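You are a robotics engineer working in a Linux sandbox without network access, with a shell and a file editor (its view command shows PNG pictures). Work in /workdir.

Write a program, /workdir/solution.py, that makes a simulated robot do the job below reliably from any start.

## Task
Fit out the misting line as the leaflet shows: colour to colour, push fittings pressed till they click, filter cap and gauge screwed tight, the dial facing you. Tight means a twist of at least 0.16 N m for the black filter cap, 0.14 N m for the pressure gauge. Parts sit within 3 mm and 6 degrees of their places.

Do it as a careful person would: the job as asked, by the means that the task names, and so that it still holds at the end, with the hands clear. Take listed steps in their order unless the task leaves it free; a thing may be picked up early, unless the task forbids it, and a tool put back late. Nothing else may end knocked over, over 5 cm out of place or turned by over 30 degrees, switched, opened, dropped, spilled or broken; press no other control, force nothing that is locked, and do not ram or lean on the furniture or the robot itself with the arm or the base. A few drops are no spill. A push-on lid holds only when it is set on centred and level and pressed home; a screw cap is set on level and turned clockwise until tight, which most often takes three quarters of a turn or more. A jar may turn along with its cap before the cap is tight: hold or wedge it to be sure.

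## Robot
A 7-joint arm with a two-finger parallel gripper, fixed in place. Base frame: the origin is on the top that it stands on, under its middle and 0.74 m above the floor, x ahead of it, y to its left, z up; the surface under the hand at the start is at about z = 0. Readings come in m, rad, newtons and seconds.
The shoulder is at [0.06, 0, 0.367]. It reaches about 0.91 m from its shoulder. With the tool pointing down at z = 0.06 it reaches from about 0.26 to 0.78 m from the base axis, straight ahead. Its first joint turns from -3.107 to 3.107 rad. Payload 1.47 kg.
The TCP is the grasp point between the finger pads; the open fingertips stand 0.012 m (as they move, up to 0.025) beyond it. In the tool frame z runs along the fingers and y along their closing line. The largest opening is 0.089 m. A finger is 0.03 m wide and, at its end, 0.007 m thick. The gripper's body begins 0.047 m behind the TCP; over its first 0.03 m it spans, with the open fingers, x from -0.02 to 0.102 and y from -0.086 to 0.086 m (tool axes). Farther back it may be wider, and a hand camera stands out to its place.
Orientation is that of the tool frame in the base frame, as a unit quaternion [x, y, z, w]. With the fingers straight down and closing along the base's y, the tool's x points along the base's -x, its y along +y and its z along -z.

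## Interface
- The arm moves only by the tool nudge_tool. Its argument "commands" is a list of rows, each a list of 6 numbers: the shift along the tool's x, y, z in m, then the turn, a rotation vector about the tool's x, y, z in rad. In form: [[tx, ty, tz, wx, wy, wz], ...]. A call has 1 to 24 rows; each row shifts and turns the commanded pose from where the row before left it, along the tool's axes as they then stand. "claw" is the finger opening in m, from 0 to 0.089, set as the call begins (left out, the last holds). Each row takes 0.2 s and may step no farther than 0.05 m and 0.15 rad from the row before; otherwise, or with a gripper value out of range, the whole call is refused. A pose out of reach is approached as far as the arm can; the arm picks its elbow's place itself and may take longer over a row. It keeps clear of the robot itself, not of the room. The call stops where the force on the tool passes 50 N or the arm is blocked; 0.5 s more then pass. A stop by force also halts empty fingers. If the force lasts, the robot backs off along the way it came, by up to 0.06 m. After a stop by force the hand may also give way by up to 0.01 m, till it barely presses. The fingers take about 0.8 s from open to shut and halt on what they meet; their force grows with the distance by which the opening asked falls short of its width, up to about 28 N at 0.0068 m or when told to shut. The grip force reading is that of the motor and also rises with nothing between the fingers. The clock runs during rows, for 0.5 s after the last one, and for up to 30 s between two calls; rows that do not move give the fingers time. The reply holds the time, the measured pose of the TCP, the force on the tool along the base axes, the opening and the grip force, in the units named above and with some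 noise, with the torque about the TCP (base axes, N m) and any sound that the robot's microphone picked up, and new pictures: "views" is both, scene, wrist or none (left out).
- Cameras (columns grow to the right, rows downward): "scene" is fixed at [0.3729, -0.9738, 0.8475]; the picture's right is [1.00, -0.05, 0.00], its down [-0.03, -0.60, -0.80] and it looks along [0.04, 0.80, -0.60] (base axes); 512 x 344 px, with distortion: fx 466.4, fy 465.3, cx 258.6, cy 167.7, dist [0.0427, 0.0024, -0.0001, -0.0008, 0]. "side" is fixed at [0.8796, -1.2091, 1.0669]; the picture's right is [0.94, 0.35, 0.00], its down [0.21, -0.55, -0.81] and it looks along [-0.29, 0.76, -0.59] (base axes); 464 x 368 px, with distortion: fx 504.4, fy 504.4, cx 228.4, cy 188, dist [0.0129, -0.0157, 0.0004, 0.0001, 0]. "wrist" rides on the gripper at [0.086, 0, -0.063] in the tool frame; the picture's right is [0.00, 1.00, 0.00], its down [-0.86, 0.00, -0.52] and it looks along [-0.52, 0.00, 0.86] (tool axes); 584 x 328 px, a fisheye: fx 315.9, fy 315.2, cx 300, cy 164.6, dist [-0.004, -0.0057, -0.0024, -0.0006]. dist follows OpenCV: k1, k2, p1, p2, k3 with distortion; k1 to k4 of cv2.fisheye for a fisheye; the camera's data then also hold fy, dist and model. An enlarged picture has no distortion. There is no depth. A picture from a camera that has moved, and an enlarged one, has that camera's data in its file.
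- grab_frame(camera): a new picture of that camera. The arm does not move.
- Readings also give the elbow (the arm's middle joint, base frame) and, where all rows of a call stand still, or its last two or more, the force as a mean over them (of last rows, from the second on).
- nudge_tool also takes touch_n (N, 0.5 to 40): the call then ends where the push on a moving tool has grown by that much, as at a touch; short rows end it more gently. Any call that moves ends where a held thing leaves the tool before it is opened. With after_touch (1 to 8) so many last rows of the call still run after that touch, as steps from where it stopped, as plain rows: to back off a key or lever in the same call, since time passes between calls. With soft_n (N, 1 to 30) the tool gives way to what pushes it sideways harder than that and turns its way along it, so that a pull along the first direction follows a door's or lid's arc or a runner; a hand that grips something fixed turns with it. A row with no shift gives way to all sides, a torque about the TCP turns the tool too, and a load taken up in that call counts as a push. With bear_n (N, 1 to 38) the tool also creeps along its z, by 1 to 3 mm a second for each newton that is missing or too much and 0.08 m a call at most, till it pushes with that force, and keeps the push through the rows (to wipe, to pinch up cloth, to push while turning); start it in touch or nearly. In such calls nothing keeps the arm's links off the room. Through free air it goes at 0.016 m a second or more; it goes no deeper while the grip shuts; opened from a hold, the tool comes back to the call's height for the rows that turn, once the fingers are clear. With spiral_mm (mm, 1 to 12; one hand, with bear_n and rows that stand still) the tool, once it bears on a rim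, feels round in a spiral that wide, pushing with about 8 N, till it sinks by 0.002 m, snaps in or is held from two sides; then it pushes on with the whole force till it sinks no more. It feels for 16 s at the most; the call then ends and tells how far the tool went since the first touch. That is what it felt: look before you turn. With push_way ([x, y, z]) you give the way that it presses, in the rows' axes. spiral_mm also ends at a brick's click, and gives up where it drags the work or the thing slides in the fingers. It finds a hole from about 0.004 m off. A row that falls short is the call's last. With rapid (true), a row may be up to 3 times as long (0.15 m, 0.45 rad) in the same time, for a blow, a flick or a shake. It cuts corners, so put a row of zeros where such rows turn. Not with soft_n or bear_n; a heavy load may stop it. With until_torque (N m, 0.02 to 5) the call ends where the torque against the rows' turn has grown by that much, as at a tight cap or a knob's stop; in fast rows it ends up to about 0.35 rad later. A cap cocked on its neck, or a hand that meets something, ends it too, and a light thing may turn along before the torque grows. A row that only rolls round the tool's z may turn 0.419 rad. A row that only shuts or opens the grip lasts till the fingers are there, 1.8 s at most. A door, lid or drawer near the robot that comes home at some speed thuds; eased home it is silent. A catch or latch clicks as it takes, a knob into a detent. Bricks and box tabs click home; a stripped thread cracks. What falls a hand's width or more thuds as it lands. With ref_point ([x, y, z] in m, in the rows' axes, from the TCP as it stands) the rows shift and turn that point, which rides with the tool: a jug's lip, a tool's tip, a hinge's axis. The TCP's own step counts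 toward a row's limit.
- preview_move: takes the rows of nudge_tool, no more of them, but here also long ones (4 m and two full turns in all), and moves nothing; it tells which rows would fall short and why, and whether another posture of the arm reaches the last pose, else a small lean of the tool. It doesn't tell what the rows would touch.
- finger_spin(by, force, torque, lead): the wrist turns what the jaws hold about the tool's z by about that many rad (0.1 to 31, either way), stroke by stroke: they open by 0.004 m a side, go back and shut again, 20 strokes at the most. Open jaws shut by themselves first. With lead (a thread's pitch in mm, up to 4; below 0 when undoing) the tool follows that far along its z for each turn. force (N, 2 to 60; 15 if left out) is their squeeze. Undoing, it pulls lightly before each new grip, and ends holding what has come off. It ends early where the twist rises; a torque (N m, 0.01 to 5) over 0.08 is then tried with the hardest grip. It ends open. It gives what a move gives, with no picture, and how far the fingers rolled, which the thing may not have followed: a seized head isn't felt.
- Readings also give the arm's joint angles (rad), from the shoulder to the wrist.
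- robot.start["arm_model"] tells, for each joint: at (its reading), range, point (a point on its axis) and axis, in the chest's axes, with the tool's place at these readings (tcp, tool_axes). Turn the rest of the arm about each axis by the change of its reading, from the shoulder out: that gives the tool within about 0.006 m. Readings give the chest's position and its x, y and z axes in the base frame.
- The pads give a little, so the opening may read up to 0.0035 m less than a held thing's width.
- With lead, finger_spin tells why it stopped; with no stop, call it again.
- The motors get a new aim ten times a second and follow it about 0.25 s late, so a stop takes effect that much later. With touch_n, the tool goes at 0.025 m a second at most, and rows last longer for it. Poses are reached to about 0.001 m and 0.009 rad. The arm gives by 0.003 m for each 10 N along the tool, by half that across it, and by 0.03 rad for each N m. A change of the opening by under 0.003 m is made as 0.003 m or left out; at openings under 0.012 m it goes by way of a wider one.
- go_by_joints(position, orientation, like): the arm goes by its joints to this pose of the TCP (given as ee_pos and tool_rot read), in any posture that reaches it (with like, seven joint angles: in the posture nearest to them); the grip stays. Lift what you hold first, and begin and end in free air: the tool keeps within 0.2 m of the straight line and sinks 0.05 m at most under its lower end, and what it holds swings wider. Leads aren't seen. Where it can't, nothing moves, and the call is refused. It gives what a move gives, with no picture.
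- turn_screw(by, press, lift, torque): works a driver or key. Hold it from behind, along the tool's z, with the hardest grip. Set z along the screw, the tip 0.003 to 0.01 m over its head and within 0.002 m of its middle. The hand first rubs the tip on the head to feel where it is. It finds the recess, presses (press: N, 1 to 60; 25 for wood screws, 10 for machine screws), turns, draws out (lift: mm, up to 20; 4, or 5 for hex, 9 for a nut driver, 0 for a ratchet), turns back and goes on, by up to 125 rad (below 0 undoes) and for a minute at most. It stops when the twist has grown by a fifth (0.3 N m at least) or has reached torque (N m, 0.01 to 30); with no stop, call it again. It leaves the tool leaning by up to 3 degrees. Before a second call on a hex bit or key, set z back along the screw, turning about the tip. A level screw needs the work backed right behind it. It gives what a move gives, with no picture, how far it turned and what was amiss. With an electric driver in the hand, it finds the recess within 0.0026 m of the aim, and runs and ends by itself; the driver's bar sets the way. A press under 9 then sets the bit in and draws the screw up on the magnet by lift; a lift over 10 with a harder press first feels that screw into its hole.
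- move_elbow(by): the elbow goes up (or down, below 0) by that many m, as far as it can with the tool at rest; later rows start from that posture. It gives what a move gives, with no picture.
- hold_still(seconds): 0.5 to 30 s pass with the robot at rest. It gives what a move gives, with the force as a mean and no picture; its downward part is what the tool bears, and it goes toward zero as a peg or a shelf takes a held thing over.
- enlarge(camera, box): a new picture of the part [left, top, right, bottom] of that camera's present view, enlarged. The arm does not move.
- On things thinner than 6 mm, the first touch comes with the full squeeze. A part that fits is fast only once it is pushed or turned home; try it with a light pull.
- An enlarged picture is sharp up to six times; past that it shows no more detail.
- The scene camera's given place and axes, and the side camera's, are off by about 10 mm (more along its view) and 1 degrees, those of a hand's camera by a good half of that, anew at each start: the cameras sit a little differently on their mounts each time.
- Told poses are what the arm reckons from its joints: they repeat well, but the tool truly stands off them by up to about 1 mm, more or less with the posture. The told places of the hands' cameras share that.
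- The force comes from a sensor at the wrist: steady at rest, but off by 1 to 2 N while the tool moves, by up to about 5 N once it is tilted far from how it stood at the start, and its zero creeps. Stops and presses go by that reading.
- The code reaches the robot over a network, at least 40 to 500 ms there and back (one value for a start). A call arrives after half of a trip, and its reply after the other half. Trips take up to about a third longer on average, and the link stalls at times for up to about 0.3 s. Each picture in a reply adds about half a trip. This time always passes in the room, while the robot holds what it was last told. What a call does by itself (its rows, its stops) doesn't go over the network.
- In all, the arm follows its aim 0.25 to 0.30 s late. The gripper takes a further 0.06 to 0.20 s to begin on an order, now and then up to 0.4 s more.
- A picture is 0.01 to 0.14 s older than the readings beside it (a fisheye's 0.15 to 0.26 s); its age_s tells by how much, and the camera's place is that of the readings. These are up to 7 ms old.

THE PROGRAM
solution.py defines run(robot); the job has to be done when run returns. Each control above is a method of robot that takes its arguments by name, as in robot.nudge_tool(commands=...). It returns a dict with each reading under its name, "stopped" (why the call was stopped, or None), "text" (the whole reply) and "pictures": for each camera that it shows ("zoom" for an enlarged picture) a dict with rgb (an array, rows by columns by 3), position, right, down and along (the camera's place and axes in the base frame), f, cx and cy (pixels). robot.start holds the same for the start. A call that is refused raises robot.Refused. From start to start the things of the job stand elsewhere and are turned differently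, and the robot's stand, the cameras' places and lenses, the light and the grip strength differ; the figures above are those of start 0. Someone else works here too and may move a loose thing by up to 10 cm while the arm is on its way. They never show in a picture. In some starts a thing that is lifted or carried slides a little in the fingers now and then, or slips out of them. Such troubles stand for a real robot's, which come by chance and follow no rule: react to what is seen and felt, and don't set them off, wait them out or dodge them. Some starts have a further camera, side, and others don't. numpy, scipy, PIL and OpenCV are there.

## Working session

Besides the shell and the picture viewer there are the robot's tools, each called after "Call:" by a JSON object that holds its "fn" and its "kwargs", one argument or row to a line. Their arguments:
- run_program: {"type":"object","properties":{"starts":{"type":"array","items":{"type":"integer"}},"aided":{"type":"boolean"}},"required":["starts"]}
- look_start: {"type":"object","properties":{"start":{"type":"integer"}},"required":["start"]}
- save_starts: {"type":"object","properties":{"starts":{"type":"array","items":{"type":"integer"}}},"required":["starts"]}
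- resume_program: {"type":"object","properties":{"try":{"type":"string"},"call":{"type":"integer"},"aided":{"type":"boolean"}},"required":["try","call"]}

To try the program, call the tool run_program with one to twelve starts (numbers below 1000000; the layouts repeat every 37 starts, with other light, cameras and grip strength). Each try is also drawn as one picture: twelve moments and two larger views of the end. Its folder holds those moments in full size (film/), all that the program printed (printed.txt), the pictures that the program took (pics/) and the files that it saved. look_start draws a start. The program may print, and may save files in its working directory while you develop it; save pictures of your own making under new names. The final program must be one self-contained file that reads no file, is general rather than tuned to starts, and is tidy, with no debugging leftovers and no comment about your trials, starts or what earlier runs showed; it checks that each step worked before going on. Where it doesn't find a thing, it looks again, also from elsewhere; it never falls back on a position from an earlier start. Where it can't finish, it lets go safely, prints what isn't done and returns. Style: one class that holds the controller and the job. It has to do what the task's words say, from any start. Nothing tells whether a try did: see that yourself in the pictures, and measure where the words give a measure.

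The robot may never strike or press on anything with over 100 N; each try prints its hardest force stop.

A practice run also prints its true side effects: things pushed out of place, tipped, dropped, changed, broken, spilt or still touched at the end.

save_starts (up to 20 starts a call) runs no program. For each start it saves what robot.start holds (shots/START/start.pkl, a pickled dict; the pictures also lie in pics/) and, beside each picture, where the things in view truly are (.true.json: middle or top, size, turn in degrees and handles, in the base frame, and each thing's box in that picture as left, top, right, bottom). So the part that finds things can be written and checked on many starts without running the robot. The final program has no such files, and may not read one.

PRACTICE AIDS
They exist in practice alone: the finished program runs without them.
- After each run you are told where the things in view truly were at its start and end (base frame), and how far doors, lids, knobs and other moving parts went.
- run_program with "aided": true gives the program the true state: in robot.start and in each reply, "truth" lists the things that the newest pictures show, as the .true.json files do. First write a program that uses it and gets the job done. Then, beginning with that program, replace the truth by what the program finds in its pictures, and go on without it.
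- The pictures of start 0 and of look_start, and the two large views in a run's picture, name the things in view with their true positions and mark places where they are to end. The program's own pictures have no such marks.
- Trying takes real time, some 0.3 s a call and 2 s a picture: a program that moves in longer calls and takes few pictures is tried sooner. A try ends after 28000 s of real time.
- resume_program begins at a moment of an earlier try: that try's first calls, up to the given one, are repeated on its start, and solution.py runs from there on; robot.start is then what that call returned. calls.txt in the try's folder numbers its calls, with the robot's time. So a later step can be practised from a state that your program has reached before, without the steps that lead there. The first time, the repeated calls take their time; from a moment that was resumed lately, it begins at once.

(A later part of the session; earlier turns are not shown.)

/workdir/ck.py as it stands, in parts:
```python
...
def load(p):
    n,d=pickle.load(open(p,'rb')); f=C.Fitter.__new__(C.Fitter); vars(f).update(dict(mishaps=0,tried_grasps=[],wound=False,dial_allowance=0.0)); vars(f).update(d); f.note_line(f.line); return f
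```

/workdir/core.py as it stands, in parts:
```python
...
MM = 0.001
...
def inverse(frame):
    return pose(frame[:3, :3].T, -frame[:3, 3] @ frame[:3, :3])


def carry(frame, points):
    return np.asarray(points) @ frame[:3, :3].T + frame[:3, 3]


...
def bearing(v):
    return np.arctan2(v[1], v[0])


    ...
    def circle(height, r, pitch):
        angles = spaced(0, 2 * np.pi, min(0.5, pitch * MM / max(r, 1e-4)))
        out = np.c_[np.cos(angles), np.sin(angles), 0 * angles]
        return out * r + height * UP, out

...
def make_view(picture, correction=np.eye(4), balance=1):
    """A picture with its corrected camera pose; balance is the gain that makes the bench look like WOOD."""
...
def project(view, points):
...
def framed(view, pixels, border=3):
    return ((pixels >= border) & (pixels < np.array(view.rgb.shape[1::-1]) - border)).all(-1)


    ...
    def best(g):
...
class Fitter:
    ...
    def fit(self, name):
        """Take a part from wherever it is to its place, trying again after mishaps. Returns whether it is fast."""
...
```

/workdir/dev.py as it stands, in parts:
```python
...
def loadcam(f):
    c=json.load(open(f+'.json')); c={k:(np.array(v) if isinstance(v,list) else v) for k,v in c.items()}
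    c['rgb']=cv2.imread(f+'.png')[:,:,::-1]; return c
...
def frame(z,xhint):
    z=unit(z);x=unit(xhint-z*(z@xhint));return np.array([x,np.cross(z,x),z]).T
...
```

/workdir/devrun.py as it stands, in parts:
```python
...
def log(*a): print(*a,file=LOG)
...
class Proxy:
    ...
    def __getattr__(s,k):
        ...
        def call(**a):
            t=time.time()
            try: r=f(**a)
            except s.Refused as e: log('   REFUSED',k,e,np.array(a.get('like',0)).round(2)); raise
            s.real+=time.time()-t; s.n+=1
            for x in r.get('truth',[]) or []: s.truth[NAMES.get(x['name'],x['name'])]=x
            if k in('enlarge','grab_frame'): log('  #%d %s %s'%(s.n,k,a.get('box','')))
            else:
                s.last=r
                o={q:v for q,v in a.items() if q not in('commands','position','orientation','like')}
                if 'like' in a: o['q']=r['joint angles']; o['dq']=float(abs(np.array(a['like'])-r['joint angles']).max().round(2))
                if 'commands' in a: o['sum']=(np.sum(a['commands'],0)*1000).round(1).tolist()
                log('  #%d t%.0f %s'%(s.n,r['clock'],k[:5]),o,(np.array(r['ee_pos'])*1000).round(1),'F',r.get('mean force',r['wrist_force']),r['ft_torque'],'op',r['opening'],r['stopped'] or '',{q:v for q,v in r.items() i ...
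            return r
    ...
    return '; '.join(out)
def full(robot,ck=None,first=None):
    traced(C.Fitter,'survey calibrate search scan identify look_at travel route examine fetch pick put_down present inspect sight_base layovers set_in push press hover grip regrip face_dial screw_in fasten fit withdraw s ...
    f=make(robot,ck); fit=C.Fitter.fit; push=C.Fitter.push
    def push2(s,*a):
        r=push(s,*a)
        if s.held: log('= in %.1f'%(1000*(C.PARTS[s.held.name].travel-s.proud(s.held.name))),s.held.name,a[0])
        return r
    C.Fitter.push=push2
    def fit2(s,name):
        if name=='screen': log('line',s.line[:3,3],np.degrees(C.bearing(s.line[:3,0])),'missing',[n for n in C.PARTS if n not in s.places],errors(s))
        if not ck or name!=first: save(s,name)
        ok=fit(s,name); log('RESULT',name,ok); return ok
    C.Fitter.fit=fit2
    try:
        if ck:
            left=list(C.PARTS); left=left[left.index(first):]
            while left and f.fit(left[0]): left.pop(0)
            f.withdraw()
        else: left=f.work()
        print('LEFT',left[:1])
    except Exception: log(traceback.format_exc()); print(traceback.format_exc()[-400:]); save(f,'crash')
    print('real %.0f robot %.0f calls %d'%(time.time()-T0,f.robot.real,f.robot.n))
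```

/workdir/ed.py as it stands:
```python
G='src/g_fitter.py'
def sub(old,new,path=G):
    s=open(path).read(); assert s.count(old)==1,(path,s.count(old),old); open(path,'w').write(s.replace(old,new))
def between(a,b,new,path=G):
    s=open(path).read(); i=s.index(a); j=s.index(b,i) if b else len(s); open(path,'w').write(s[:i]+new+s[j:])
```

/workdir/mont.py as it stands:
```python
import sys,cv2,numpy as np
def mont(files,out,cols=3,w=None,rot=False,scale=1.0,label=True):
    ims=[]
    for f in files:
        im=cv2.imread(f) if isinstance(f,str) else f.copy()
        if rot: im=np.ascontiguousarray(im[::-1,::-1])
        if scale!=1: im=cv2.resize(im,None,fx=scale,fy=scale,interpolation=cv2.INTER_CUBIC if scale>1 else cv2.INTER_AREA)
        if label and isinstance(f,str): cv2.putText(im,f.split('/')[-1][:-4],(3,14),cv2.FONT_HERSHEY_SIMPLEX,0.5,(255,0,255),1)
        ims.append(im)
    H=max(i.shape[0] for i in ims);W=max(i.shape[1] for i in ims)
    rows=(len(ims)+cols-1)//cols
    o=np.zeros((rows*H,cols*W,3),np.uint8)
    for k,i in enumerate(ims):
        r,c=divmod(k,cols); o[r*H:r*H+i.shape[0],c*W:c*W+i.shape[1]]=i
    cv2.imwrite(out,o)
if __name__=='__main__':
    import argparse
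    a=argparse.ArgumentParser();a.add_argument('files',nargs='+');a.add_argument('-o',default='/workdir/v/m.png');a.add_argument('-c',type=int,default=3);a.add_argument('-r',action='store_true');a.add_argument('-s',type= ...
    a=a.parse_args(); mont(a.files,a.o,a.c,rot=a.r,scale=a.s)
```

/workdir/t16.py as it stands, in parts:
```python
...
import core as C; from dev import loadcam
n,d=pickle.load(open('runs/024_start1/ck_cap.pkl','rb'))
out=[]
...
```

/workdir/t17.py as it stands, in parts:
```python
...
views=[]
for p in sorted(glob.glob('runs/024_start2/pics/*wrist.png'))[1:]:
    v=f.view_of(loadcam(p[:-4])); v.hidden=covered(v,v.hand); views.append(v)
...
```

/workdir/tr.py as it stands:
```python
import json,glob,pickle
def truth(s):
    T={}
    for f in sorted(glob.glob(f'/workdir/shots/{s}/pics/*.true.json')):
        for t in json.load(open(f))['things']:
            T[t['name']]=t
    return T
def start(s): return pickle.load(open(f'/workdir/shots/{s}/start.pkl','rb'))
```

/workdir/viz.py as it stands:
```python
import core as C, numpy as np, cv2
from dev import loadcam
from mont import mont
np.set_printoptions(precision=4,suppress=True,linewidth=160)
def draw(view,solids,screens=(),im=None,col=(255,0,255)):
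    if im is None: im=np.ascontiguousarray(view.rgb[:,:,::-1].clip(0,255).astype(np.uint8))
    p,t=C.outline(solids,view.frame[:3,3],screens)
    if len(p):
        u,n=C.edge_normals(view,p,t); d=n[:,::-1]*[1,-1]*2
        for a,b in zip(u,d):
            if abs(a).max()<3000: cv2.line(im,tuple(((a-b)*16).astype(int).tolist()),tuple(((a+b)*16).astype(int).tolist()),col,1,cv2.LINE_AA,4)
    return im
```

```bash
cd /workdir && sed -n 176,182p runs/029_start12/calls.txt | cut -c1-300; grep -n "#168 \|#188 " runs/029_start12/log.txt | cut -c1-250; grep -n "#169 \|#195 \|#196 \|#197 \|#193 " runs/029_start35/log.txt | cut -c1-450; grep -n "#178 " runs/029_start21/log.txt | cut -c1-250; python3 - <<'E'
import sys; sys.path.insert(0,'/workdir')
from tr import *
import numpy as np
for s in range(37):
    try: T=truth(s)
    except Exception as e: print(s,e); continue
    n=[k for k in T if 'bowl' in k]
    if s==0: print(list(T))
    if n:
        c=np.array(T[n[0]]['centre']); print(s,c.round(3), 'r %.3f'%np.hypot(c[0]-0.06,c[1]), 'plate gap %.3f'%np.hypot(max(c[0]-0.145,0),max(c[1]-0.215,-0.125-c[1],0)))
E
```

```text
176 270.0 s nudge_tool
177 277.6 s nudge_tool
178 284.8 s nudge_tool
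179 292.3 s nudge_tool
180 294.5 s nudge_tool
181 296.0 s nudge_tool
182 297.7 s nudge_tool
429:  #168 t259 go_by {'q': [1.782, 0.195, -1.084, 2.55, -2.793, -0.527, -1.431], 'dq': 0.0} [223.9 175.2 143.1] F [0.1, -0.4, -0.1] [0.06, 0.02, 0.01] op 0.0708  
465:  #188 t308 go_by {'q': [1.946, 0.141, -1.218, 2.534, -2.894, -0.572, -1.316], 'dq': 0.03} [224.1 175.6 160.6] F [0.1, -0.5, -0.1] [0.08, 0.02, 0.0] op 0.0644  
429:  #169 t280 go_by {'q': [1.065, -0.485, -0.97, 2.789, 2.534, -0.74, -0.161], 'dq': 0.01} [232.8 -34.9 182.9] F [-0.2, 0.1, 0.2] [0.0, -0.04, 0.0] op 0.0703  
461:  #193 t322 nudge {'sum': [0.1, 0.4, -40.0, 0.0, 0.0, 0.0]} [232.6 -34.7 111.8] F [-0.2, 0.4, 0.4] [-0.05, -0.03, 0.0] op 0.0641  {'out of reach, approached as far as the arm can': "row 1 (row 1: the arm would meet the robot's body; short by 0.011 m and 0.0 rad)"}
472:  #195 t325 go_by {'q': [1.752, -0.103, -1.784, 2.47, 2.717, -0.356, 0.267], 'dq': 0.02} [395.7 -56.4 177.4] F [0.2, 0.6, 1.1] [-0.05, 0.07, -0.04] op 0.0641  
473:  #196 t327 go_by {'q': [1.089, -0.386, -0.988, 2.482, 2.505, -0.744, -0.126], 'dq': 0.01} [358.  -60.2 247.4] F [0.1, 0.2, 0.7] [-0.01, 0.03, -0.02] op 0.0641  
474:  #197 t328 go_by {'q': [1.075, -0.49, -0.976, 2.798, 2.519, -0.735, -0.136], 'dq': 0.01} [233.1 -34.6 180.8] F [-0.3, 0.2, 0.5] [-0.02, -0.05, -0.01] op 0.0641  
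435:  #178 t332 go_by {'q': [2.281, -0.6, -1.112, 2.773, 2.375, -0.822, -0.005], 'dq': 0.01} [189.9 139.9 183.4] F [-0.2, -0.8, -0.1] [0.14, -0.04, 0.02] op 0.0708  
['filter screen', 'black filter cap', 'pressure gauge', 'red tap knob', 'white bung', 'blue riser', 'yellow riser', 'green riser', 'blue check valve', 'yellow check valve', 'green check valve', 'blue mist nozzle', 'yellow mist nozzle', 'green mist nozzle', 'riser holder', 'misting leaflet']
```

```bash
cd /workdir && python3 - <<'E'
import sys,glob,pickle; sys.path.insert(0,'/workdir')
from tr import *
import numpy as np, core as C
print(json.load(open('shots/21/pics/000_scene.true.json')).keys())
print(truth(21)['misting leaflet'])
offs=[]
for p in sorted(glob.glob('runs/02[89]_start*/ck_screen.pkl')):
    s=int(p.split('start')[1].split('/')[0]); d=pickle.load(open(p,'rb'))[1]; L=truth(s)['misting leaflet']
    o=C.carry(C.inverse(d['line']),L['centre']); print(s,o.round(3),np.degrees(C.bearing(d['line'][:3,0])).round(1),{k:v for k,v in L.items() if 'turn' in k or 'yaw' in k})
E
```

```text
dict_keys(['time_s', 'things'])
{'name': 'misting leaflet', 'centre': [0.584, 0.213, 0.133], 'size': [0.42, 0.193, 0.265], 'yaw': -43.0, 'tilt': 0, 'foot_top_z': [0.0, 0.265], 'box': [117, 99, 356, 424]}
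20 [-0.062  0.34   0.133] -90.1 {'yaw': -91.0}Traceback (most recent call last):
  File "<stdin>", line 8, in <module>
KeyError: 'misting leaflet'
```

```bash
cd /workdir && cat dev.py viz.py | head -80; sed -n 1,147p src/b_solids.py
```

```text
import numpy as np, cv2, json, pickle
from scipy.spatial.transform import Rotation as Ro
np.set_printoptions(precision=4,suppress=True,linewidth=160)
Z=np.array([0,0,1.])
def unit(v): v=np.asarray(v,float); return v/np.linalg.norm(v)
def rv(v): return Ro.from_rotvec(v).as_matrix()
def loadcam(f):
    c=json.load(open(f+'.json')); c={k:(np.array(v) if isinstance(v,list) else v) for k,v in c.items()}
    c['rgb']=cv2.imread(f+'.png')[:,:,::-1]; return c
def camR(c): return np.array([c['right'],c['down'],c['along']]).T
def proj(c,X):
    X=np.atleast_2d(X); p=(X-c['position'])@camR(c); x=p[:,:2]/p[:,2:]
    if c.get('model')=='fisheye':
        r=np.linalg.norm(x,axis=1,keepdims=True)+1e-12;t=np.arctan(r);k=c['dist'];x=x/r*t*(1+k[0]*t**2+k[1]*t**4+k[2]*t**6+k[3]*t**8)
    elif c.get('model')=='radial':
        r2=(x**2).sum(1,keepdims=True);k=c['dist'];x=x*(1+k[0]*r2+k[1]*r2**2)
    return x*[c['f'],c.get('fy',c['f'])]+[c['cx'],c['cy']]
def ray(c,uv):
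    uv=np.atleast_2d(np.asarray(uv,float));x=(uv-[c['cx'],c['cy']])/[c['f'],c.get('fy',c['f'])]
    if c.get('model')=='fisheye':
        r=np.linalg.norm(x,axis=1,keepdims=True)+1e-12;t=r.copy();k=c['dist']
        for _ in range(6): t=r/(1+k[0]*t**2+k[1]*t**4+k[2]*t**6+k[3]*t**8)
        x=x/r*np.tan(t)
    elif c.get('model')=='radial':
        x0=x.copy();k=c['dist']
        for _ in range(6): r2=(x**2).sum(1,keepdims=True);x=x0/(1+k[0]*r2+k[1]*r2**2)
    d=np.c_[x,np.ones(len(x))]@camR(c).T
    return d/np.linalg.norm(d,axis=1,keepdims=True)
def onz(c,uv,z):
    d=ray(c,uv);return c['position']+d*((z-c['position'][2])/d[:,2:])
def tri(obs):
    A=np.zeros((3,3));b=np.zeros(3)
    for c,uv in obs:
        d=ray(c,uv)[0];M=np.eye(3)-np.outer(d,d);A+=M;b+=M@c['position']
    return np.linalg.solve(A,b)
def down(yaw):
    "tool down, camera side (tool x) toward yaw"
    x=np.array([np.cos(yaw),np.sin(yaw),0]);z=-Z;return np.array([x,np.cross(z,x),z]).T
def frame(z,xhint):
    z=unit(z);x=unit(xhint-z*(z@xhint));return np.array([x,np.cross(z,x),z]).T
class B:
    def __init__(s,robot):
        s.r=robot; s.last=robot.start; s.upd(robot.start)
    def upd(s,r):
        if 'ee_pos' in r:
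            s.last=r; s.p=np.array(r['ee_pos']); s.R=Ro.from_quat(r['tool_rot']).as_matrix()
        return r
    def show(s,tag=''):
        r=s.last; print(tag,'t',r['clock'],'p',r['ee_pos'],'F',r['wrist_force'],'T',r['ft_torque'],'op',r['opening'],'g',r['gripper_force'],'stop',r['stopped'],{k:v for k,v in r.items() if k not in('stopped','text','clock','ee_pos','tool_rot','wrist_force','ft_torque','opening','gripper_force','joint angles','elbow',"joints allow a turn about the tool's z of",'chest position','chest axes','truth','pictures','arm_model')})
    def rows(s,p,R,step=0.04,turn=0.14,n=None):
        w=Ro.from_matrix(s.R.T@R).as_rotvec();d=np.asarray(p)-s.p
        n=n or int(max(1,np.ceil(np.linalg.norm(d)/step),np.ceil(np.linalg.norm(w)/turn)))
        return [list((s.R@rv(w*i/n)).T@d/n)+list(w/n) for i in range(n)]
    def go(s,p,R=None,step=0.04,still=0,**k):
        R=s.R if R is None else R
        rows=s.rows(p,R,step)+[[0]*6]*still
        for i in range(0,len(rows),24):
            r=s.upd(s.r.nudge_tool(commands=[[float(v) for v in x] for x in rows[i:i+24]],**k))
            if r['stopped']: break
        return r
    def grip(s,w,**k): return s.upd(s.r.nudge_tool(commands=[[0]*6],claw=w,**k))
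    def joints(s,p,R,like=None):
        k={} if like is None else dict(like=[float(v) for v in like])
        return s.upd(s.r.go_by_joints(position=[float(v) for v in p],orientation=[float(v) for v in Ro.from_matrix(R).as_quat()],**k))
    def wcam(s):
        c=dict(s.r.start['pictures']['wrist']) if 'wrist' in s.r.start.get('pictures',{}) else dict(f=315.9,fy=315.2,cx=300,cy=164.6,dist=[-0.004,-0.0057,-0.0024,-0.0006],model='fisheye')
        c['position']=s.p+s.R@[0.0852,0,-0.063];c['right']=s.R@[0,1,0];c['down']=s.R@[-.8556,0,-.5177];c['along']=s.R@[-.5177,0,.8556];return c
    def zoom(s,X,half,cam='wrist'):
        c=s.wcam() if cam=='wrist' else s.cams[cam]
        u=proj(c,X)[0];h=half*c['f']/np.linalg.norm(X-c['position'])
        W,H=(584,328) if cam=='wrist' else c['rgb'].shape[1::-1]
        box=[max(0,u[0]-h),max(0,u[1]-h),min(W,u[0]+h),min(H,u[1]+h)]
        return s.r.enlarge(camera=cam,box=[int(round(v)) for v in box])['pictures']['zoom']
    def viewpose(s,X,dist,az,tilt,off=0.15):
        "camera at dist from X, standing toward azimuth az, tilt from the vertical; X is off rad above the picture's middle"
        e=np.array([np.cos(az)*np.sin(tilt),np.sin(az)*np.sin(tilt),np.cos(tilt)])
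        R=down(az)@rv([0,-(tilt+off-0.544),0])
        return X+dist*e-R@[0.0852,0,-0.063],R

PT=np.array([[.06,0,.367],[.06,0,.367],[.06,0,.66],[.1125,0,.66],[.035,0,1.0025],[.035,0,1.0025],[-.041,0,1.0995],[-.041,0,1.2493]])
# ---------------------------------------------------------------- solids

CELL = 0.2 * MM


def lathe(profile, frame=np.eye(4), step=2.0):
    """A turned solid. Rows: height and radius in mm, paint of the band that follows."""
    section = np.array([row[:2] for row in profile], float) * MM
    low, high, radius = section[:, 0].min(), section[:, 0].max(), section[:, 1].max()
    corner = np.array([low, -radius]) - 6 * MM
    size = np.ceil((np.array([high, radius]) + 6 * MM - corner) / CELL).astype(int)
    inside = np.zeros(size, np.uint8)
    for side in (1, -1):
        polygon = ((section * [1, side] - corner) / CELL)[:, ::-1]
        cv2.fillPoly(inside, [np.round(polygon * 16).astype(np.int32)], 1, shift=4)
    field = cv2.distanceTransform(1 - inside, cv2.DIST_L2, 5) - cv2.distanceTransform(inside, cv2.DIST_L2, 5)

    def circle(height, r, pitch):
        angles = spaced(0, 2 * np.pi, min(0.5, pitch * MM / max(r, 1e-4)))
        out = np.c_[np.cos(angles), np.sin(angles), 0 * angles]
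        return out * r + height * UP, out

    edges, skin = [], []
    for i, (height, r) in enumerate(section):
        if r > 0:
            points, out = circle(height, r, step)
            edges.append(np.c_[points, np.cross(UP, out)])
        if i + 1 < len(section):
            run = section[i + 1] - section[i]
            along = unit(run)
            for t in spaced(0, 1, 1.3 * step * MM / np.linalg.norm(run)):
                points, out = circle(*(section[i] + t * run), 1.3 * step)
                paint = np.full(len(points), PAINTS.index(profile[i][2]))
                skin.append(np.c_[points, out * along[0] - UP * along[1], paint])
    return bounded(SimpleNamespace(frame=frame, section=section, corner=corner, field=field * CELL, step=step * MM,
                                   middle=(low + high) / 2 * UP, half=np.array([radius, radius, (high - low) / 2]),
                                   edges=np.vstack(edges), skin=np.vstack(skin)))


def block(low, high, paint="any", frame=np.eye(4), step=10.0):
    """A box between two corners given in mm."""
    low, high = np.minimum(low, high) * MM, np.maximum(low, high) * MM
    edges, skin = [], []
    for axis in range(3):
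        others = [(axis + 1) % 3, (axis + 2) % 3]
        for a, b in itertools.product(*[(low[k], high[k]) for k in others]):
            edges += [np.r_[np.roll([t, a, b], axis), np.eye(3)[axis]] for t in spaced(low[axis], high[axis], step * MM)]
        grid = list(itertools.product(*[spaced(low[k], high[k], step * MM) for k in others]))
        for level, sign in ((low[axis], -1), (high[axis], 1)):
            skin += [np.r_[np.roll([level, a, b], axis), sign * np.eye(3)[axis], PAINTS.index(paint)] for a, b in grid]
    return bounded(SimpleNamespace(frame=frame, section=None, middle=(low + high) / 2, half=(high - low) / 2,
                                   edges=np.array(edges), skin=np.array(skin)))


def placed(shape, frame):
    """A shape, which is a list of solids, moved to a pose."""
    return [bounded(SimpleNamespace(**{**vars(solid), "frame": frame @ solid.frame})) for solid in shape]


def bounded(solid):
    """The solid with the corners of its bounding box in the frame that it is placed in."""
    middle, extent = carry(solid.frame, solid.middle), abs(solid.frame[:3, :3]) @ solid.half
    solid.bounds = np.array([middle - extent, middle + extent])
    return solid


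def distance(shape, points, reach=0.1):
    """Signed distance of points from a shape, exact enough up to reach."""
    flat = points.reshape(-1, 3)
    nearest, columns = np.full(len(flat), reach), flat.T.copy()
    bounds = np.reshape([solid.bounds for solid in shape], (-1, 2, 3)) + [[-reach], [reach]]
    for index in np.flatnonzero(((bounds[:, 0] < columns.max(1)) & (bounds[:, 1] > columns.min(1))).all(1)):
        solid, (low, high) = shape[index], bounds[index]
        near = np.flatnonzero((columns[2] < high[2]) & (columns[0] > low[0]) & (columns[0] < high[0])
                              & (columns[1] > low[1]) & (columns[1] < high[1]) & (columns[2] > low[2]))
        if not len(near):
            continue
        local = (flat[near] - solid.frame[:3, 3]) @ solid.frame[:3, :3]
        over = abs(local - solid.middle) - solid.half
        if solid.section is None:
            gap = np.linalg.norm(np.maximum(over, 0), axis=1) + np.minimum(over.max(1), 0)
        else:
            radial = np.hypot(local[:, 0], local[:, 1])
            cell = np.round((np.c_[local[:, 2], radial] - solid.corner) / CELL).astype(int)
            cell = np.clip(cell, 0, np.array(solid.field.shape) - 1)
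            hull = np.hypot(np.maximum(radial - solid.half[0], 0), np.maximum(over[:, 2], 0))
            gap = solid.field[cell[:, 0], cell[:, 1]]
            gap = np.where(hull > 0, np.maximum(gap, hull), gap)
        nearest[near] = np.minimum(nearest[near], gap)
    return nearest.reshape(points.shape[:-1])


# A line of sight is probed finely where it leaves a thing, and again where it passes the hand.
SIGHT_STEPS = np.cumsum(np.minimum(0.7 * 1.15 ** np.arange(36), 9)) * MM
HAND_STEPS = np.arange(50, 135, 7) * MM


def in_sight(points, eye, screens):
    """Which points can be seen from eye past the screening solids."""
    if not len(points):
        return np.zeros(0, bool)
    rays = eye - points
    length = np.linalg.norm(rays, axis=1)[:, None]
    steps = np.minimum(SIGHT_STEPS, length - 0.03) / length
    if length.min() > SIGHT_STEPS[-1]:
        steps = np.c_[steps, 1 - HAND_STEPS / length]
    return distance(screens, points[:, None] + rays[:, None] * steps[..., None], MM).min(1) > -0.35 * MM


def outline(shape, eye, screens=()):
    """Points and tangents of the shape's edges and limbs that can be seen from eye."""
    rows = []
    for solid in shape:
        found = [solid.edges]
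        if solid.section is not None:
            local = carry(inverse(solid.frame), eye)
            for (z0, r0), (z1, r1) in zip(solid.section, solid.section[1:]):
                if z1 - z0 < 1.5 * MM:
                    continue
                cosine = (r0 + (r1 - r0) / (z1 - z0) * (local[2] - z0)) / max(np.hypot(*local[:2]), 1e-9)
                for side in (1, -1) if abs(cosine) < 1 else ():
                    out = heading(bearing(local) + side * np.arccos(cosine))
                    first, last = out * r0 + z0 * UP, out * r1 + z1 * UP
                    t = spaced(0, 1, 0.7 * solid.step / (z1 - z0))[:, None]
                    found.append(np.c_[first + t * (last - first), np.tile(unit(last - first), (len(t), 1))])
        found = np.vstack(found)
        rows.append(np.c_[carry(solid.frame, found[:, :3]), found[:, 3:] @ solid.frame[:3, :3].T])
    rows = np.vstack(rows)
    rows = rows[in_sight(rows[:, :3], eye, list(shape) + list(screens))]
    return rows[:, :3], rows[:, 3:]


def surface(shape, eye, screens=(), most=400):
    """Points, paints and apparent areas of the shape's faces that can be seen from eye."""
    rows = np.vstack([np.c_[carry(s.frame, s.skin[:, :3]), s.skin[:, 3:6] @ s.frame[:3, :3].T, s.skin[:, 6]]
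                      for s in shape])
    facing = (unit(eye - rows[:, :3]) * rows[:, 3:6]).sum(1)
    keep = np.flatnonzero((facing > 0.15) & (rows[:, 6] != PAINTS.index("any")))
    keep = keep[np.unique(np.linspace(0, len(keep) - 1, most).astype(int))] if len(keep) else keep
    keep = keep[in_sight(rows[keep, :3], eye, list(shape) + list(screens))]
    return rows[keep, :3], rows[keep, 6].astype(int), facing[keep]


def hull_points(shape):
    return np.vstack([carry(s.frame, np.vstack([s.skin[:, :3], s.edges[:, :3]])) for s in shape])
```

```bash
cd /workdir && cat src/d_vision.py
```

```text
# ---------------------------------------------------------------- pictures

WOOD = np.array([1.0, 0.82, 0.65])


def told_frame(picture):
    rot = Rotation.from_matrix(np.c_[picture["right"], picture["down"], picture["along"]]).as_matrix()
    return pose(rot, picture["position"])


def make_view(picture, correction=np.eye(4), balance=1):
    """A picture with its corrected camera pose; balance is the gain that makes the bench look like WOOD."""
    told = told_frame(picture)
    return SimpleNamespace(told=told, frame=told @ correction, rgb=np.asarray(picture["rgb"], np.float32),
                           focal=np.array([picture["f"], picture.get("fy", picture["f"])]),
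                           centre=np.array([picture["cx"], picture["cy"]]), balance=balance, cache={},
                           fisheye=picture["dist"] if picture.get("model") == "fisheye" else None)


def project(view, points):
    local = (points - view.frame[:3, 3]) @ view.frame[:3, :3]
    if view.fisheye is None:
        flat = local[..., :2] / np.maximum(local[..., 2:], 1e-3)
    else:
        angle = np.arctan2(np.hypot(local[..., :1], local[..., 1:2]), local[..., 2:])
        flat = unit(local[..., :2]) * angle * np.polyval([*view.fisheye[::-1], 1], angle ** 2)
    return flat * view.focal + view.centre


def on_level(view, pixels, height):
    """Where the rays through pixels meet a level plane."""
    flat = (np.asarray(pixels, float) - view.centre) / view.focal
    if view.fisheye is not None:
        angle = bent = np.linalg.norm(flat, axis=-1, keepdims=True)
        for _ in range(5):
            angle = bent / np.polyval([*view.fisheye[::-1], 1], angle ** 2)
        flat = unit(flat) * np.tan(angle)
    rays = np.concatenate([flat, np.ones_like(flat[..., :1])], -1) @ view.frame[:3, :3].T
    return view.frame[:3, 3] + rays * (height - view.frame[2, 3]) / np.minimum(rays[..., 2:], -1e-3)


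def framed(view, pixels, border=3):
    return ((pixels >= border) & (pixels < np.array(view.rgb.shape[1::-1]) - border)).all(-1)


def pixels_per_metre(view, point):
    return view.focal[0] / np.linalg.norm(point - view.frame[:3, 3])


def sample(image, pixels):
    pixels = pixels.astype(np.float32)
    return cv2.remap(image, pixels[..., 0], pixels[..., 1], cv2.INTER_LINEAR, borderMode=cv2.BORDER_REPLICATE)


def blurred(view, sigma):
    sigma = 2 ** (round(2 * np.log2(max(sigma, 1))) / 2)
    if sigma not in view.cache:
        view.cache[sigma] = cv2.GaussianBlur(view.rgb, (0, 0), sigma)
    return view.cache[sigma]


def white_balance(images):
    """Gains from the bench, the commonest warm colour in the pictures."""
    rgb = np.vstack([image[::4, ::4].reshape(-1, 3) for image in images])
    warm = rgb[(rgb[:, 0] > 60) & (rgb[:, 0] < 235) & (rgb[:, 0] > 1.2 * rgb[:, 2])]
    if len(warm) < 0.1 * len(rgb):
        warm = rgb[rgb[:, 0] > 30]
    gain = WOOD / np.median(warm / warm[:, :1], axis=0)
    return (gain / gain.mean()).astype(np.float32)


def paint_maps(view):
    """For each of PAINTS, how well each pixel agrees with it, from 0 to 1."""
    if "paints" not in view.cache:
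        raw = blurred(view, 1)
        kept = ramp(raw.max(2, keepdims=True), 255, 240)
        hue, sat, value = cv2.split(cv2.cvtColor(raw * (1 + kept * (view.balance - 1)), cv2.COLOR_RGB2HSV))
        sat = sat * value / (value + 6)
        bench = value[(abs(hue - 30) < 15) & (sat > 0.15) & (sat < 0.55)]
        light = value / (np.median(bench) if bench.size > 0.03 * value.size else 140)

        def hues(low, high, soft):
            return ramp(abs((hue - (low + high) / 2 + 180) % 360 - 180), (high - low) / 2 + soft, (high - low) / 2)

        warm = hues(10, 50, 25)
        plain = warm * ramp(sat, 0.26, 0.13) + (1 - warm) * ramp(sat, 0.42, 0.28)
        maps = dict(
            any=np.ones_like(hue),
            blue=hues(200, 232, 12) * ramp(sat, 0.25, 0.42),
            yellow=hues(42, 66, 6) * np.maximum(ramp(sat, 0.35, 0.52), ramp(hue, 45, 52) * ramp(sat, 0.22, 0.35)),
            green=hues(105, 155, 20) * ramp(sat, 0.15, 0.3),
            red=hues(-15, 7, 6) * ramp(sat, 0.25, 0.42),
            orange=hues(14, 25, 5) * ramp(sat, 0.42, 0.58),
            brass=hues(33, 58, 6) * ramp(sat, 0.45, 0.62),
            black=np.maximum(plain * np.interp(light, (0.6, 0.9, 1.3, 1.7), (1, 0.55, 0.45, 0)), ramp(light, 0.25, 0.15)),
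            grey=np.maximum(plain, 0.6 * ramp(sat, 0.35, 0.25)) * ramp(light, 0.15, 0.3),
            white=plain * ramp(light, 0.5, 0.9))
        view.cache["paints"] = np.stack([maps[paint] for paint in PAINTS]).astype(np.float32)
    return view.cache["paints"]


def edge_normals(view, points, tangents):
    pixels = project(view, points)
    along = unit(project(view, points + 1e-5 * tangents) - pixels)
    return pixels, along[:, ::-1] * [1, -1]


def match_edges(view, points, tangents, reach):
    """For model edge points, the nearby picture edge: its pixel, the edge normal and a weight."""
    pixels, normals = edge_normals(view, points, tangents)
    pitch = max(0.5, reach * pixels_per_metre(view, points.mean(0)) / 10)
    offsets = np.arange(-17, 18) * pitch
    line = pixels[:, None] + normals[:, None] * offsets[:, None]
    image, sideways = blurred(view, 0.8 * pitch), 2 * max(pitch, 1) * (normals[:, ::-1] * [1, -1])[:, None]
    profile = sum(sample(image, line + k * sideways) for k in (-1, 0, 1)) / 3
    slope = np.linalg.norm(profile[:, 2:] - profile[:, :-2], axis=2) / min(pitch, 1)
    peak = (slope[:, 1:-1] > slope[:, :-2]) & (slope[:, 1:-1] >= slope[:, 2:])
    strength = slope[:, 1:-1] ** 2 / (slope[:, 1:-1] ** 2 + 12 ** 2)
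    merit = peak * strength * slope[:, 1:-1] ** 0.3 * np.exp(-0.5 * (offsets[2:-2] / (7 * pitch)) ** 2)
    rows, best = np.arange(len(points)), merit.argmax(1)
    before, at, after = (slope[rows, best + k] for k in range(3))
    offset = offsets[best + 2] + pitch * np.clip(0.5 * (before - after) / np.minimum(before - 2 * at + after, -1e-6), -1, 1)
    weight = (peak * strength)[rows, best] * framed(view, pixels)
    return pixels + normals * offset[:, None], normals, weight


def misses(view, points, matches):
    """How far model points lie off their matched edges, in metres at the thing."""
    pixels, normals, _ = matches
    return ((project(view, points) - pixels) * normals).sum(1) / pixels_per_metre(view, points.mean(0))


def robust_solve(residuals, weights, spread, offset, scale):
    """Parameters that minimise robust residuals under a Gaussian prior centred on -offset."""
    x, free = np.zeros(len(spread)), np.flatnonzero(spread)
    base = residuals(x)
    jacobian = np.stack([(residuals(1e-6 * np.eye(len(x))[k]) - base) / 1e-6 for k in free], 1)
    prior = 1 / np.asarray(spread)[free] ** 2
    for _ in range(6):
        w = weights / (1 + ((base + jacobian @ x[free]) / scale) ** 2) ** 2 / (0.5 * MM) ** 2
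        x[free] = -np.linalg.solve(jacobian.T @ (jacobian * w[:, None]) + np.diag(prior),
                                   jacobian.T @ (w * base) + prior * offset[free])
    return x


def refine(shape, frame, sights, spread, axes=None, reaches=(2.2, 1.6, 1.2, 0.9, 0.6, 0.4, 0.3)):
    """Fit a shape's pose to the edges in sights, which are pairs of a view and what screens it.

    spread is the expected error of the first guess: three shifts and three turns in the pose axes.
    Returns the pose and the share of the outline that the pictures support.
    """
    axes = shift(frame[:3, 3]) if axes is None else axes
    to_axes, total, support = inverse(axes), np.zeros(6), 0.0
    for reach in np.array(reaches) * MM:
        solids, terms = placed(shape, frame), []
        for view, screens in sights:
            points, tangents = outline(solids, view.frame[:3, 3], screens)
            keep = framed(view, project(view, points))
            if keep.sum() >= 8:
                terms.append((view, points[keep], match_edges(view, points[keep], tangents[keep], reach)))
        if not terms:
            return frame, 0.0

        def residuals(x):
            motion = axes @ screw(x) @ to_axes
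            return np.concatenate([misses(view, carry(motion, points), found) for view, points, found in terms])

        weights = np.concatenate([found[2] for _, _, found in terms])
        step = robust_solve(residuals, weights, np.array(spread, float), total, reach)
        frame, total = axes @ screw(step) @ to_axes @ frame, total + step
        support = np.mean(np.minimum(2 * weights, 1) * (abs(residuals(step)) < max(0.35 * MM, reach / 2)))
    return frame, support


def edge_maps(view, sigma):
    """For each of eight directions, how clearly each pixel lies on an edge that faces that way, from 0 to 1."""
    sigma = 2 ** (round(2 * np.log2(max(sigma, 1))) / 2)
    if ("edges", sigma) not in view.cache:
        dx, dy = (cv2.Sobel(blurred(view, sigma), -1, 1 - k, k, scale=0.3 * sigma) for k in (0, 1))
        even, odd = (dx * dx - dy * dy).sum(2), (2 * dx * dy).sum(2)
        maps = np.array([np.maximum(even * np.cos(a) + odd * np.sin(a), 0) for a in np.arange(8) * np.pi / 4], np.float32)
        view.cache["edges", sigma] = maps / (np.hypot(even, odd) + 25 ** 2)
    return view.cache["edges", sigma]


def probes_of(solids, view, screens):
    """What a picture should show of solids: pixels, map numbers and signed weights, for paints and for edges.

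    share is the part of their outline that the screens leave in sight.
    """
    eye = view.frame[:3, 3]
    points, paints, areas = surface(solids, eye, screens, 260)
    rim, tangents = outline(solids, eye)
    seen = np.flatnonzero(in_sight(rim, eye, screens))
    if min(len(points), len(seen)) < 8:
        return None
    weights, share = areas / np.sqrt(np.bincount(paints, areas)[paints]), len(seen) / len(rim)
    rim, tangents = rim[seen[::1 + len(seen) // 120]], tangents[seen[::1 + len(seen) // 120]]
    across = 1.6 * MM * unit(np.cross(tangents, rim - eye))
    halo = np.vstack([rim + across, rim - across])
    depth = np.linspace(-1, 1, 41)[:, None] * 2 * max(np.linalg.norm(s.half) for s in solids)
    halo = halo[distance(solids, halo[:, None] + unit(halo - eye)[:, None] * depth, 2 * MM).min(1) > 0.8 * MM]
    inner, outer = project(view, points), project(view, halo)
    beside = paints[np.linalg.norm(outer[:, None] - inner, axis=2).argmin(1)] if len(halo) else paints[:0]
    pixels, normals = edge_normals(view, rim, tangents)
    return SimpleNamespace(
        share=share,
        paints=(np.vstack([inner, outer]), np.r_[paints, beside],
                np.r_[weights / weights.sum(), np.full(len(halo), -0.6 / max(len(halo), 1))]),
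        edges=(pixels, np.round(bearing(normals.T) * 8 / np.pi).astype(int) % 8, np.full(len(rim), 1 / len(rim))))


def probe_scores(view, maps, probes, slides=np.zeros((1, 2))):
    """How well the maps agree with the probes when these are slid by each of slides."""
    pixels, numbers, weights = probes
    at = np.round(pixels + slides[:, None]).astype(int)
    seen = framed(view, at, 0)
    at = at * seen[..., None]
    return (maps[numbers, at[..., 1], at[..., 0]] * seen) @ weights


def slide_search(shape, frame, view, screens, radius):
    """Slide a guessed pose across the picture, by up to radius, to where paints and edges agree best."""
    probes = probes_of(placed(shape, frame), view, screens)
    if probes is None:
        return -1.0, np.zeros(2)
    scale, best, coarse = pixels_per_metre(view, frame[:3, 3]), np.zeros(2), max(radius / 14, MM)
    for span, pitch in ((radius, coarse), (coarse, 0.3 * MM)):
        steps = np.arange(-(span // pitch), span // pitch + 1) * pitch * scale
        slides = best + np.stack(np.meshgrid(steps, steps), -1).reshape(-1, 2)
        scores = (0.4 * probe_scores(view, paint_maps(view), probes.paints, slides)
                  + 0.6 * probe_scores(view, edge_maps(view, max(pitch, 0.8 * MM) / 2 * scale), probes.edges, slides))
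        best = slides[np.argmax(scores - 1e-5 * np.linalg.norm(slides - best, axis=1))]
    return scores.max() * probes.share ** 0.2, best


def best_fit(shape, guesses, view, screens, radius, spread, axes=None, amend=lambda frame: frame):
    """The best of guessed poses once slid across the picture, amended and refined, with its merit from 0 to 1.

    Without axes the shape rests on something and slides level; with them it slides across the line of sight.
    Poses that amend turns into None are left out, and those that hide much of the shape rank lower.
    """
    middle, tries = shape[-1].bounds.mean(0), []
    for guess in guesses:
        score, slide = slide_search(shape, guess, view, screens, radius)
        point = carry(guess, middle)
        if axes is None:
            move = on_level(view, project(view, point) + slide, point[2]) - point
        else:
            move = view.frame[:3, :2] @ (slide / view.focal) * ((point - view.frame[:3, 3]) @ view.frame[:3, 2])
        tries.append((score, shift(move) @ guess))
    amended = ((score, amend(guess)) for score, guess in sorted(tries, key=lambda entry: -entry[0]) if score > 0.1)
    tries = list(itertools.islice((entry for entry in amended if entry[1] is not None), 5))
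    best = SimpleNamespace(merit=0.0, rank=0.0, support=0.0, frame=guesses[0])
    for guess in [guess for score, guess in tries if score > tries[0][0] - 0.15]:
        pivot = pose(np.eye(3) if axes is None else axes[:3, :3], carry(guess, middle))
        frame, support = refine(shape, guess, [(view, screens)], spread, pivot)
        probes = probes_of(placed(shape, frame), view, screens)
        if probes:
            merit = np.sqrt(support * (0.2 + 0.8 * max(0, probe_scores(view, paint_maps(view), probes.paints)[0])))
            if merit * probes.share ** 0.2 > best.rank:
                best = SimpleNamespace(merit=merit, rank=merit * probes.share ** 0.2, support=support, frame=frame)
    return best


def dial_marks(view, frame):
    """The share of fine dark marks on the side of the gauge that is turned to the camera; its back has none."""
    side, grid = np.sign(carry(inverse(frame), view.frame[:3, 3])[0]), spaced(-14, 14, 0.3)
    points = np.stack(np.meshgrid(9 * side, grid, grid), -1)[:, 0]
    face = sample(blurred(view, 1), project(view, carry(frame, points * MM + middle_of("gauge")))).sum(2)
    dark = face < 0.65 * cv2.morphologyEx(face, cv2.MORPH_CLOSE, np.ones((11, 11))) - 10
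    return dark[np.hypot(points[..., 1], points[..., 2]) < 16].mean()


def covered(view, solids):
    """The mask of the pixels that the solids cover."""
    mask = np.zeros(view.rgb.shape[:2], np.uint8)
    for solid in solids:
        points = carry(solid.frame, solid.edges[:, :3])
        points = points[(points - view.frame[:3, 3]) @ view.frame[:3, 2] > 0.01]
        if len(points) > 2:
            cv2.fillConvexPoly(mask, cv2.convexHull(project(view, points).round().astype(np.int32)), 1)
    return cv2.dilate(mask, np.ones((3, 3), np.uint8)) > 0


def spots(view, paint, size, ignored):
    """Pixels at the middle of patches of a paint, about size across, outside the ignored pixels; best first."""
    shown = paint_maps(view)[PAINTS.index(paint)] * ~ignored
    sigma = 0.3 * size * view.focal[0] / view.frame[2, 3]
    blob = cv2.GaussianBlur(shown, (0, 0), sigma) - cv2.GaussianBlur(shown, (0, 0), 2.5 * sigma)
    window = np.ones((int(3 * sigma) | 1,) * 2, np.uint8)
    rows, columns = np.nonzero((blob == cv2.dilate(blob, window)) & (blob > 0.1))
    pixels = np.c_[columns, rows][np.argsort(-blob[rows, columns])]
    return pixels[np.linalg.norm(on_level(view, pixels, 0)[:, :2], axis=1) < 1]


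def agreement(views, frames, points, paints, weights):
    """For each of frames, how well weighted points in that frame show their paints in the views."""
    world = carry_each(frames, points)
    shown, seen = 0, 0
    for view in views:
        at = project(view, world).round().astype(int)
        inside = framed(view, at, 0)
        at = at * inside[..., None]
        inside &= ~view.hidden[at[..., 1], at[..., 0]]
        shown, seen = shown + paint_maps(view)[paints, at[..., 1], at[..., 0]] * inside, seen + inside
    return (shown / np.maximum(seen, 1)) @ weights


def find_line(views):
    """The line's rough pose, from a blue and a green spot with the rest of the line about them, or None."""
    frames = []
    for view in views:
        blue, green = (on_level(view, spots(view, c, 0.02, view.hidden)[:12], PORT_TOP * MM) for c in ("blue", "green"))
        frames += [level_pose(*b[:2], bearing(g - b) + swing) for b in blue for g in green
                   if abs(np.linalg.norm(g - b) - 2 * PORT_PITCH * MM) < 0.012 for swing in (-0.03, 0, 0.03)]
    if not frames:
        return None
    marks = [(x + dx, dy, z, paint) for x, z, paint in (
        (0, PORT_TOP, "blue"), (PORT_PITCH, PORT_TOP, "yellow"), (2 * PORT_PITCH, PORT_TOP, "green"),
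        (BUNG_X, PORT_TOP, "grey"), (GAUGE_X, PORT_TOP, "brass"), (TAP_X, 58, "brass"), (BOWL_X + 15, 70, "grey"),
        (-32, 45, "grey"), (82, 45, "grey")) for dx, dy in ((8, 0), (-8, 0), (0, 8), (0, -8))]
    points, paints = np.array([m[:3] for m in marks]) * MM, np.array([PAINTS.index(m[3]) for m in marks])
    scores = np.max([agreement([view], np.array(frames), points, paints, np.full(len(marks), 1 / len(marks)))
                     for view in views], axis=0)
    return frames[scores.argmax()] if scores.max() > 0.45 else None


def find_leaflet(views, line):
    """The pose of the leaflet behind the line, from its white margin."""
    across, up = spaced(-0.2, 0.2, 0.02), spaced(0.01, 0.14, 0.02)
    points = np.vstack([[(x, 0, inset) for x in across] + [(s * (0.21 - inset), 0, z) for z in up for s in (1, -1)]
                        for inset in (0.006, -0.006)])
    weights = np.repeat([1, -1], len(points) // 2) / len(points) * 2
    points, best = carry(SHEET, points), line @ shift(0, 0.25, 0)
    for pitch, count in ((0.008, 22), (0.002, 5)):
        steps = np.arange(-count, count + 1) * pitch
        frames = np.array([best @ level_pose(x, y, 5 * angle) for x in steps for y in steps
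                           for angle in steps[count - 4:count + 5]])
        scores = agreement(views, frames, points, PAINTS.index("white"), weights)
        best = frames[scores.argmax()]
    return best


def camera_correction(sightings, line):
    """The camera's true pose in its told frame, and the line's pose, from pixels of known points of the line."""
    def residuals(x):
        errors = []
        for view, point, pixel in sightings:
            view.frame, point = view.told @ screw(x[:6]), carry(line @ screw(x[6:]), point)
            errors.append((project(view, point) - pixel) / pixels_per_metre(view, point))
        return np.concatenate(errors)

    x, spread = np.zeros(12), np.array([6 * MM] * 3 + [0.02] * 3 + [0.02, 0.02, MM, 0, 0, 0.1])
    for scale in (8 * MM, 2 * MM, 0.6 * MM):
        x = x + robust_solve(lambda step: residuals(x + step), np.ones(2 * len(sightings)), spread, x, scale)
    return screw(x[:6]), line @ screw(x[6:])
```

```bash
cd /workdir && cat viz.py && grep -n "def picmap" -A12 dev.py && cat > t25.py <<'E'
import sys,glob; from ck import *; from core import *; from dev import loadcam; from mont import mont
d=sys.argv[1]; f=load(d+'/ck_cap.pkl'); ims=[]
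corners=np.array([(-125,-125,100),(145,-125,100),(145,215,100),(-125,215,100),(-125,-125,100)])*MM
edge=np.vstack([np.linspace(a,b,28) for a,b in zip(corners,corners[1:])])
for p in sorted(glob.glob(d+'/pics/*wrist.png')):
    c=loadcam(p[:-4]); v=make_view(c,f.correction)
    px=project(v,edge); ok=framed(v,px)&((edge-v.frame[:3,3])@v.frame[:3,2]>0)
    if ok[28:56].sum()<12: continue
    im=cv2.resize(np.ascontiguousarray(c['rgb'][:,:,::-1]),None,fx=1.6,fy=1.6,interpolation=cv2.INTER_CUBIC)
    for q in px[ok]: cv2.circle(im,tuple((q*1.6+0.3).round().astype(int)),1,(0,0,255),-1)
    cv2.putText(im,p.split('/')[-1],(3,14),0,0.5,(255,0,255)); ims.append(im)
print(len(ims)); mont(ims[:4],'v/a.png',2)
E
python3 t25.py runs/029_start21
```

```text
import core as C, numpy as np, cv2
from dev import loadcam
from mont import mont
np.set_printoptions(precision=4,suppress=True,linewidth=160)
def draw(view,solids,screens=(),im=None,col=(255,0,255)):
    if im is None: im=np.ascontiguousarray(view.rgb[:,:,::-1].clip(0,255).astype(np.uint8))
    p,t=C.outline(solids,view.frame[:3,3],screens)
    if len(p):
        u,n=C.edge_normals(view,p,t); d=n[:,::-1]*[1,-1]*2
        for a,b in zip(u,d):
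            if abs(a).max()<3000: cv2.line(im,tuple(((a-b)*16).astype(int).tolist()),tuple(((a+b)*16).astype(int).tolist()),col,1,cv2.LINE_AA,4)
    return im
112:def picmap(d):
113-    "log call number -> picture path"
114-    import glob,re
115-    P=sorted((int(p.split('/')[-1].split('_')[0]),p[:-5]) for p in glob.glob(d+'/pics/*.json')); P=[p for n,p in P if n>0]
116-    N=[int(m[1]) for l in open(d+'/log.txt') for m in [re.match(r'\s+#(\d+) (enlarge|grab_frame)',l)] if m]
117-    return dict(zip(N,P))
2
```

View /workdir/v/a.png

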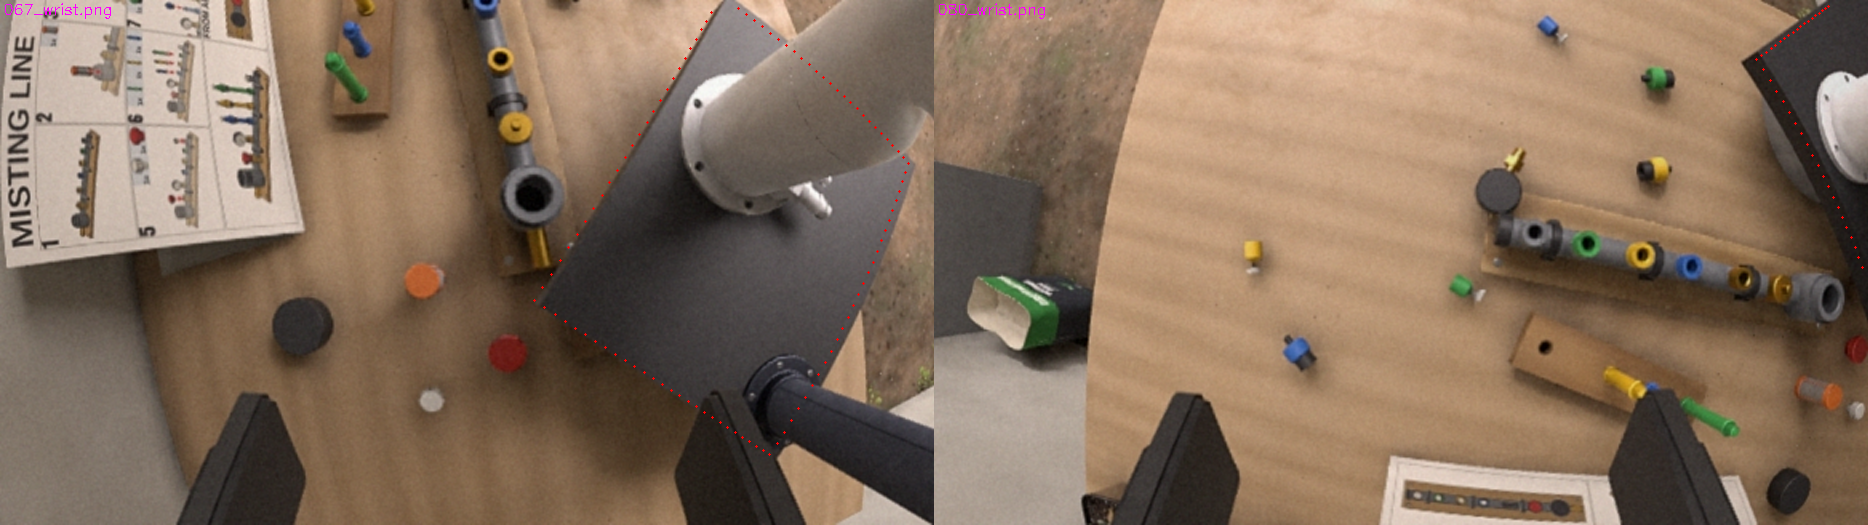

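```bash
cd /workdir && cat > t25.py <<'E'
import sys,glob; from ck import *; from core import *; from dev import loadcam; from mont import mont
ims=[]
corners=np.array([(-125,-125,100),(145,-125,100),(145,215,100),(-125,215,100),(-125,-125,100)])*MM
edge=np.vstack([np.linspace(a,b,28) for a,b in zip(corners,corners[1:])])
for d in sys.argv[1:]:
  f=load(d+'/ck_cap.pkl'); best=(0,None)
  for p in sorted(glob.glob(d+'/pics/*wrist.png')):
    c=loadcam(p[:-4]); v=make_view(c,f.correction)
    px=project(v,edge); ok=framed(v,px)&((edge-v.frame[:3,3])@v.frame[:3,2]>0)
    if ok.sum()>best[0]:
      im=np.ascontiguousarray(c['rgb'][:,:,::-1])
      for q in px[ok]: cv2.circle(im,tuple((q).round().astype(int)),1,(0,0,255),-1)
      cv2.putText(im,d[5:],(3,14),0,0.5,(255,0,255)); best=(ok.sum(),im)
  if best[0]: ims.append(best[1])
mont(ims,'v/a.png',3)
E
python3 t25.py runs/029_start{35,12,19,23,31,0,11} runs/028_start{8,20}
python3 - <<'E'
import sys; sys.path.insert(0,'/workdir')
from ed import *
sub("""if 'commands' in a: o['sum']=(np.sum(a['commands'],0)*1000).round(1).tolist()""","""if 'commands' in a: o['sum']=(np.sum(a['commands'],0)*1000).round(1).tolist()
                if 'commands' in a and (abs(o['sum'][5])>100 or any(q.startswith('out of') for q in r)): o['j']=np.round(r['joint angles'],2).tolist(); o['allow']=r.get("joints allow a turn about the tool's z of")""",'/workdir/devrun.py')
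sub("def full(robot,ck=None,first=None):","def full(robot,ck=None,first=None,last=None):",'/workdir/devrun.py')
sub("""ok=fit(s,name); log('RESULT',name,ok); return ok""","""ok=fit(s,name); log('RESULT',name,ok); return ok and name!=last""",'/workdir/devrun.py')
E
cat > solution.py <<'E'
import sys; sys.path.insert(0,'/workdir')
from devrun import *
def run(robot): full(robot,last='cap')
E
```

```text
(no output)
```

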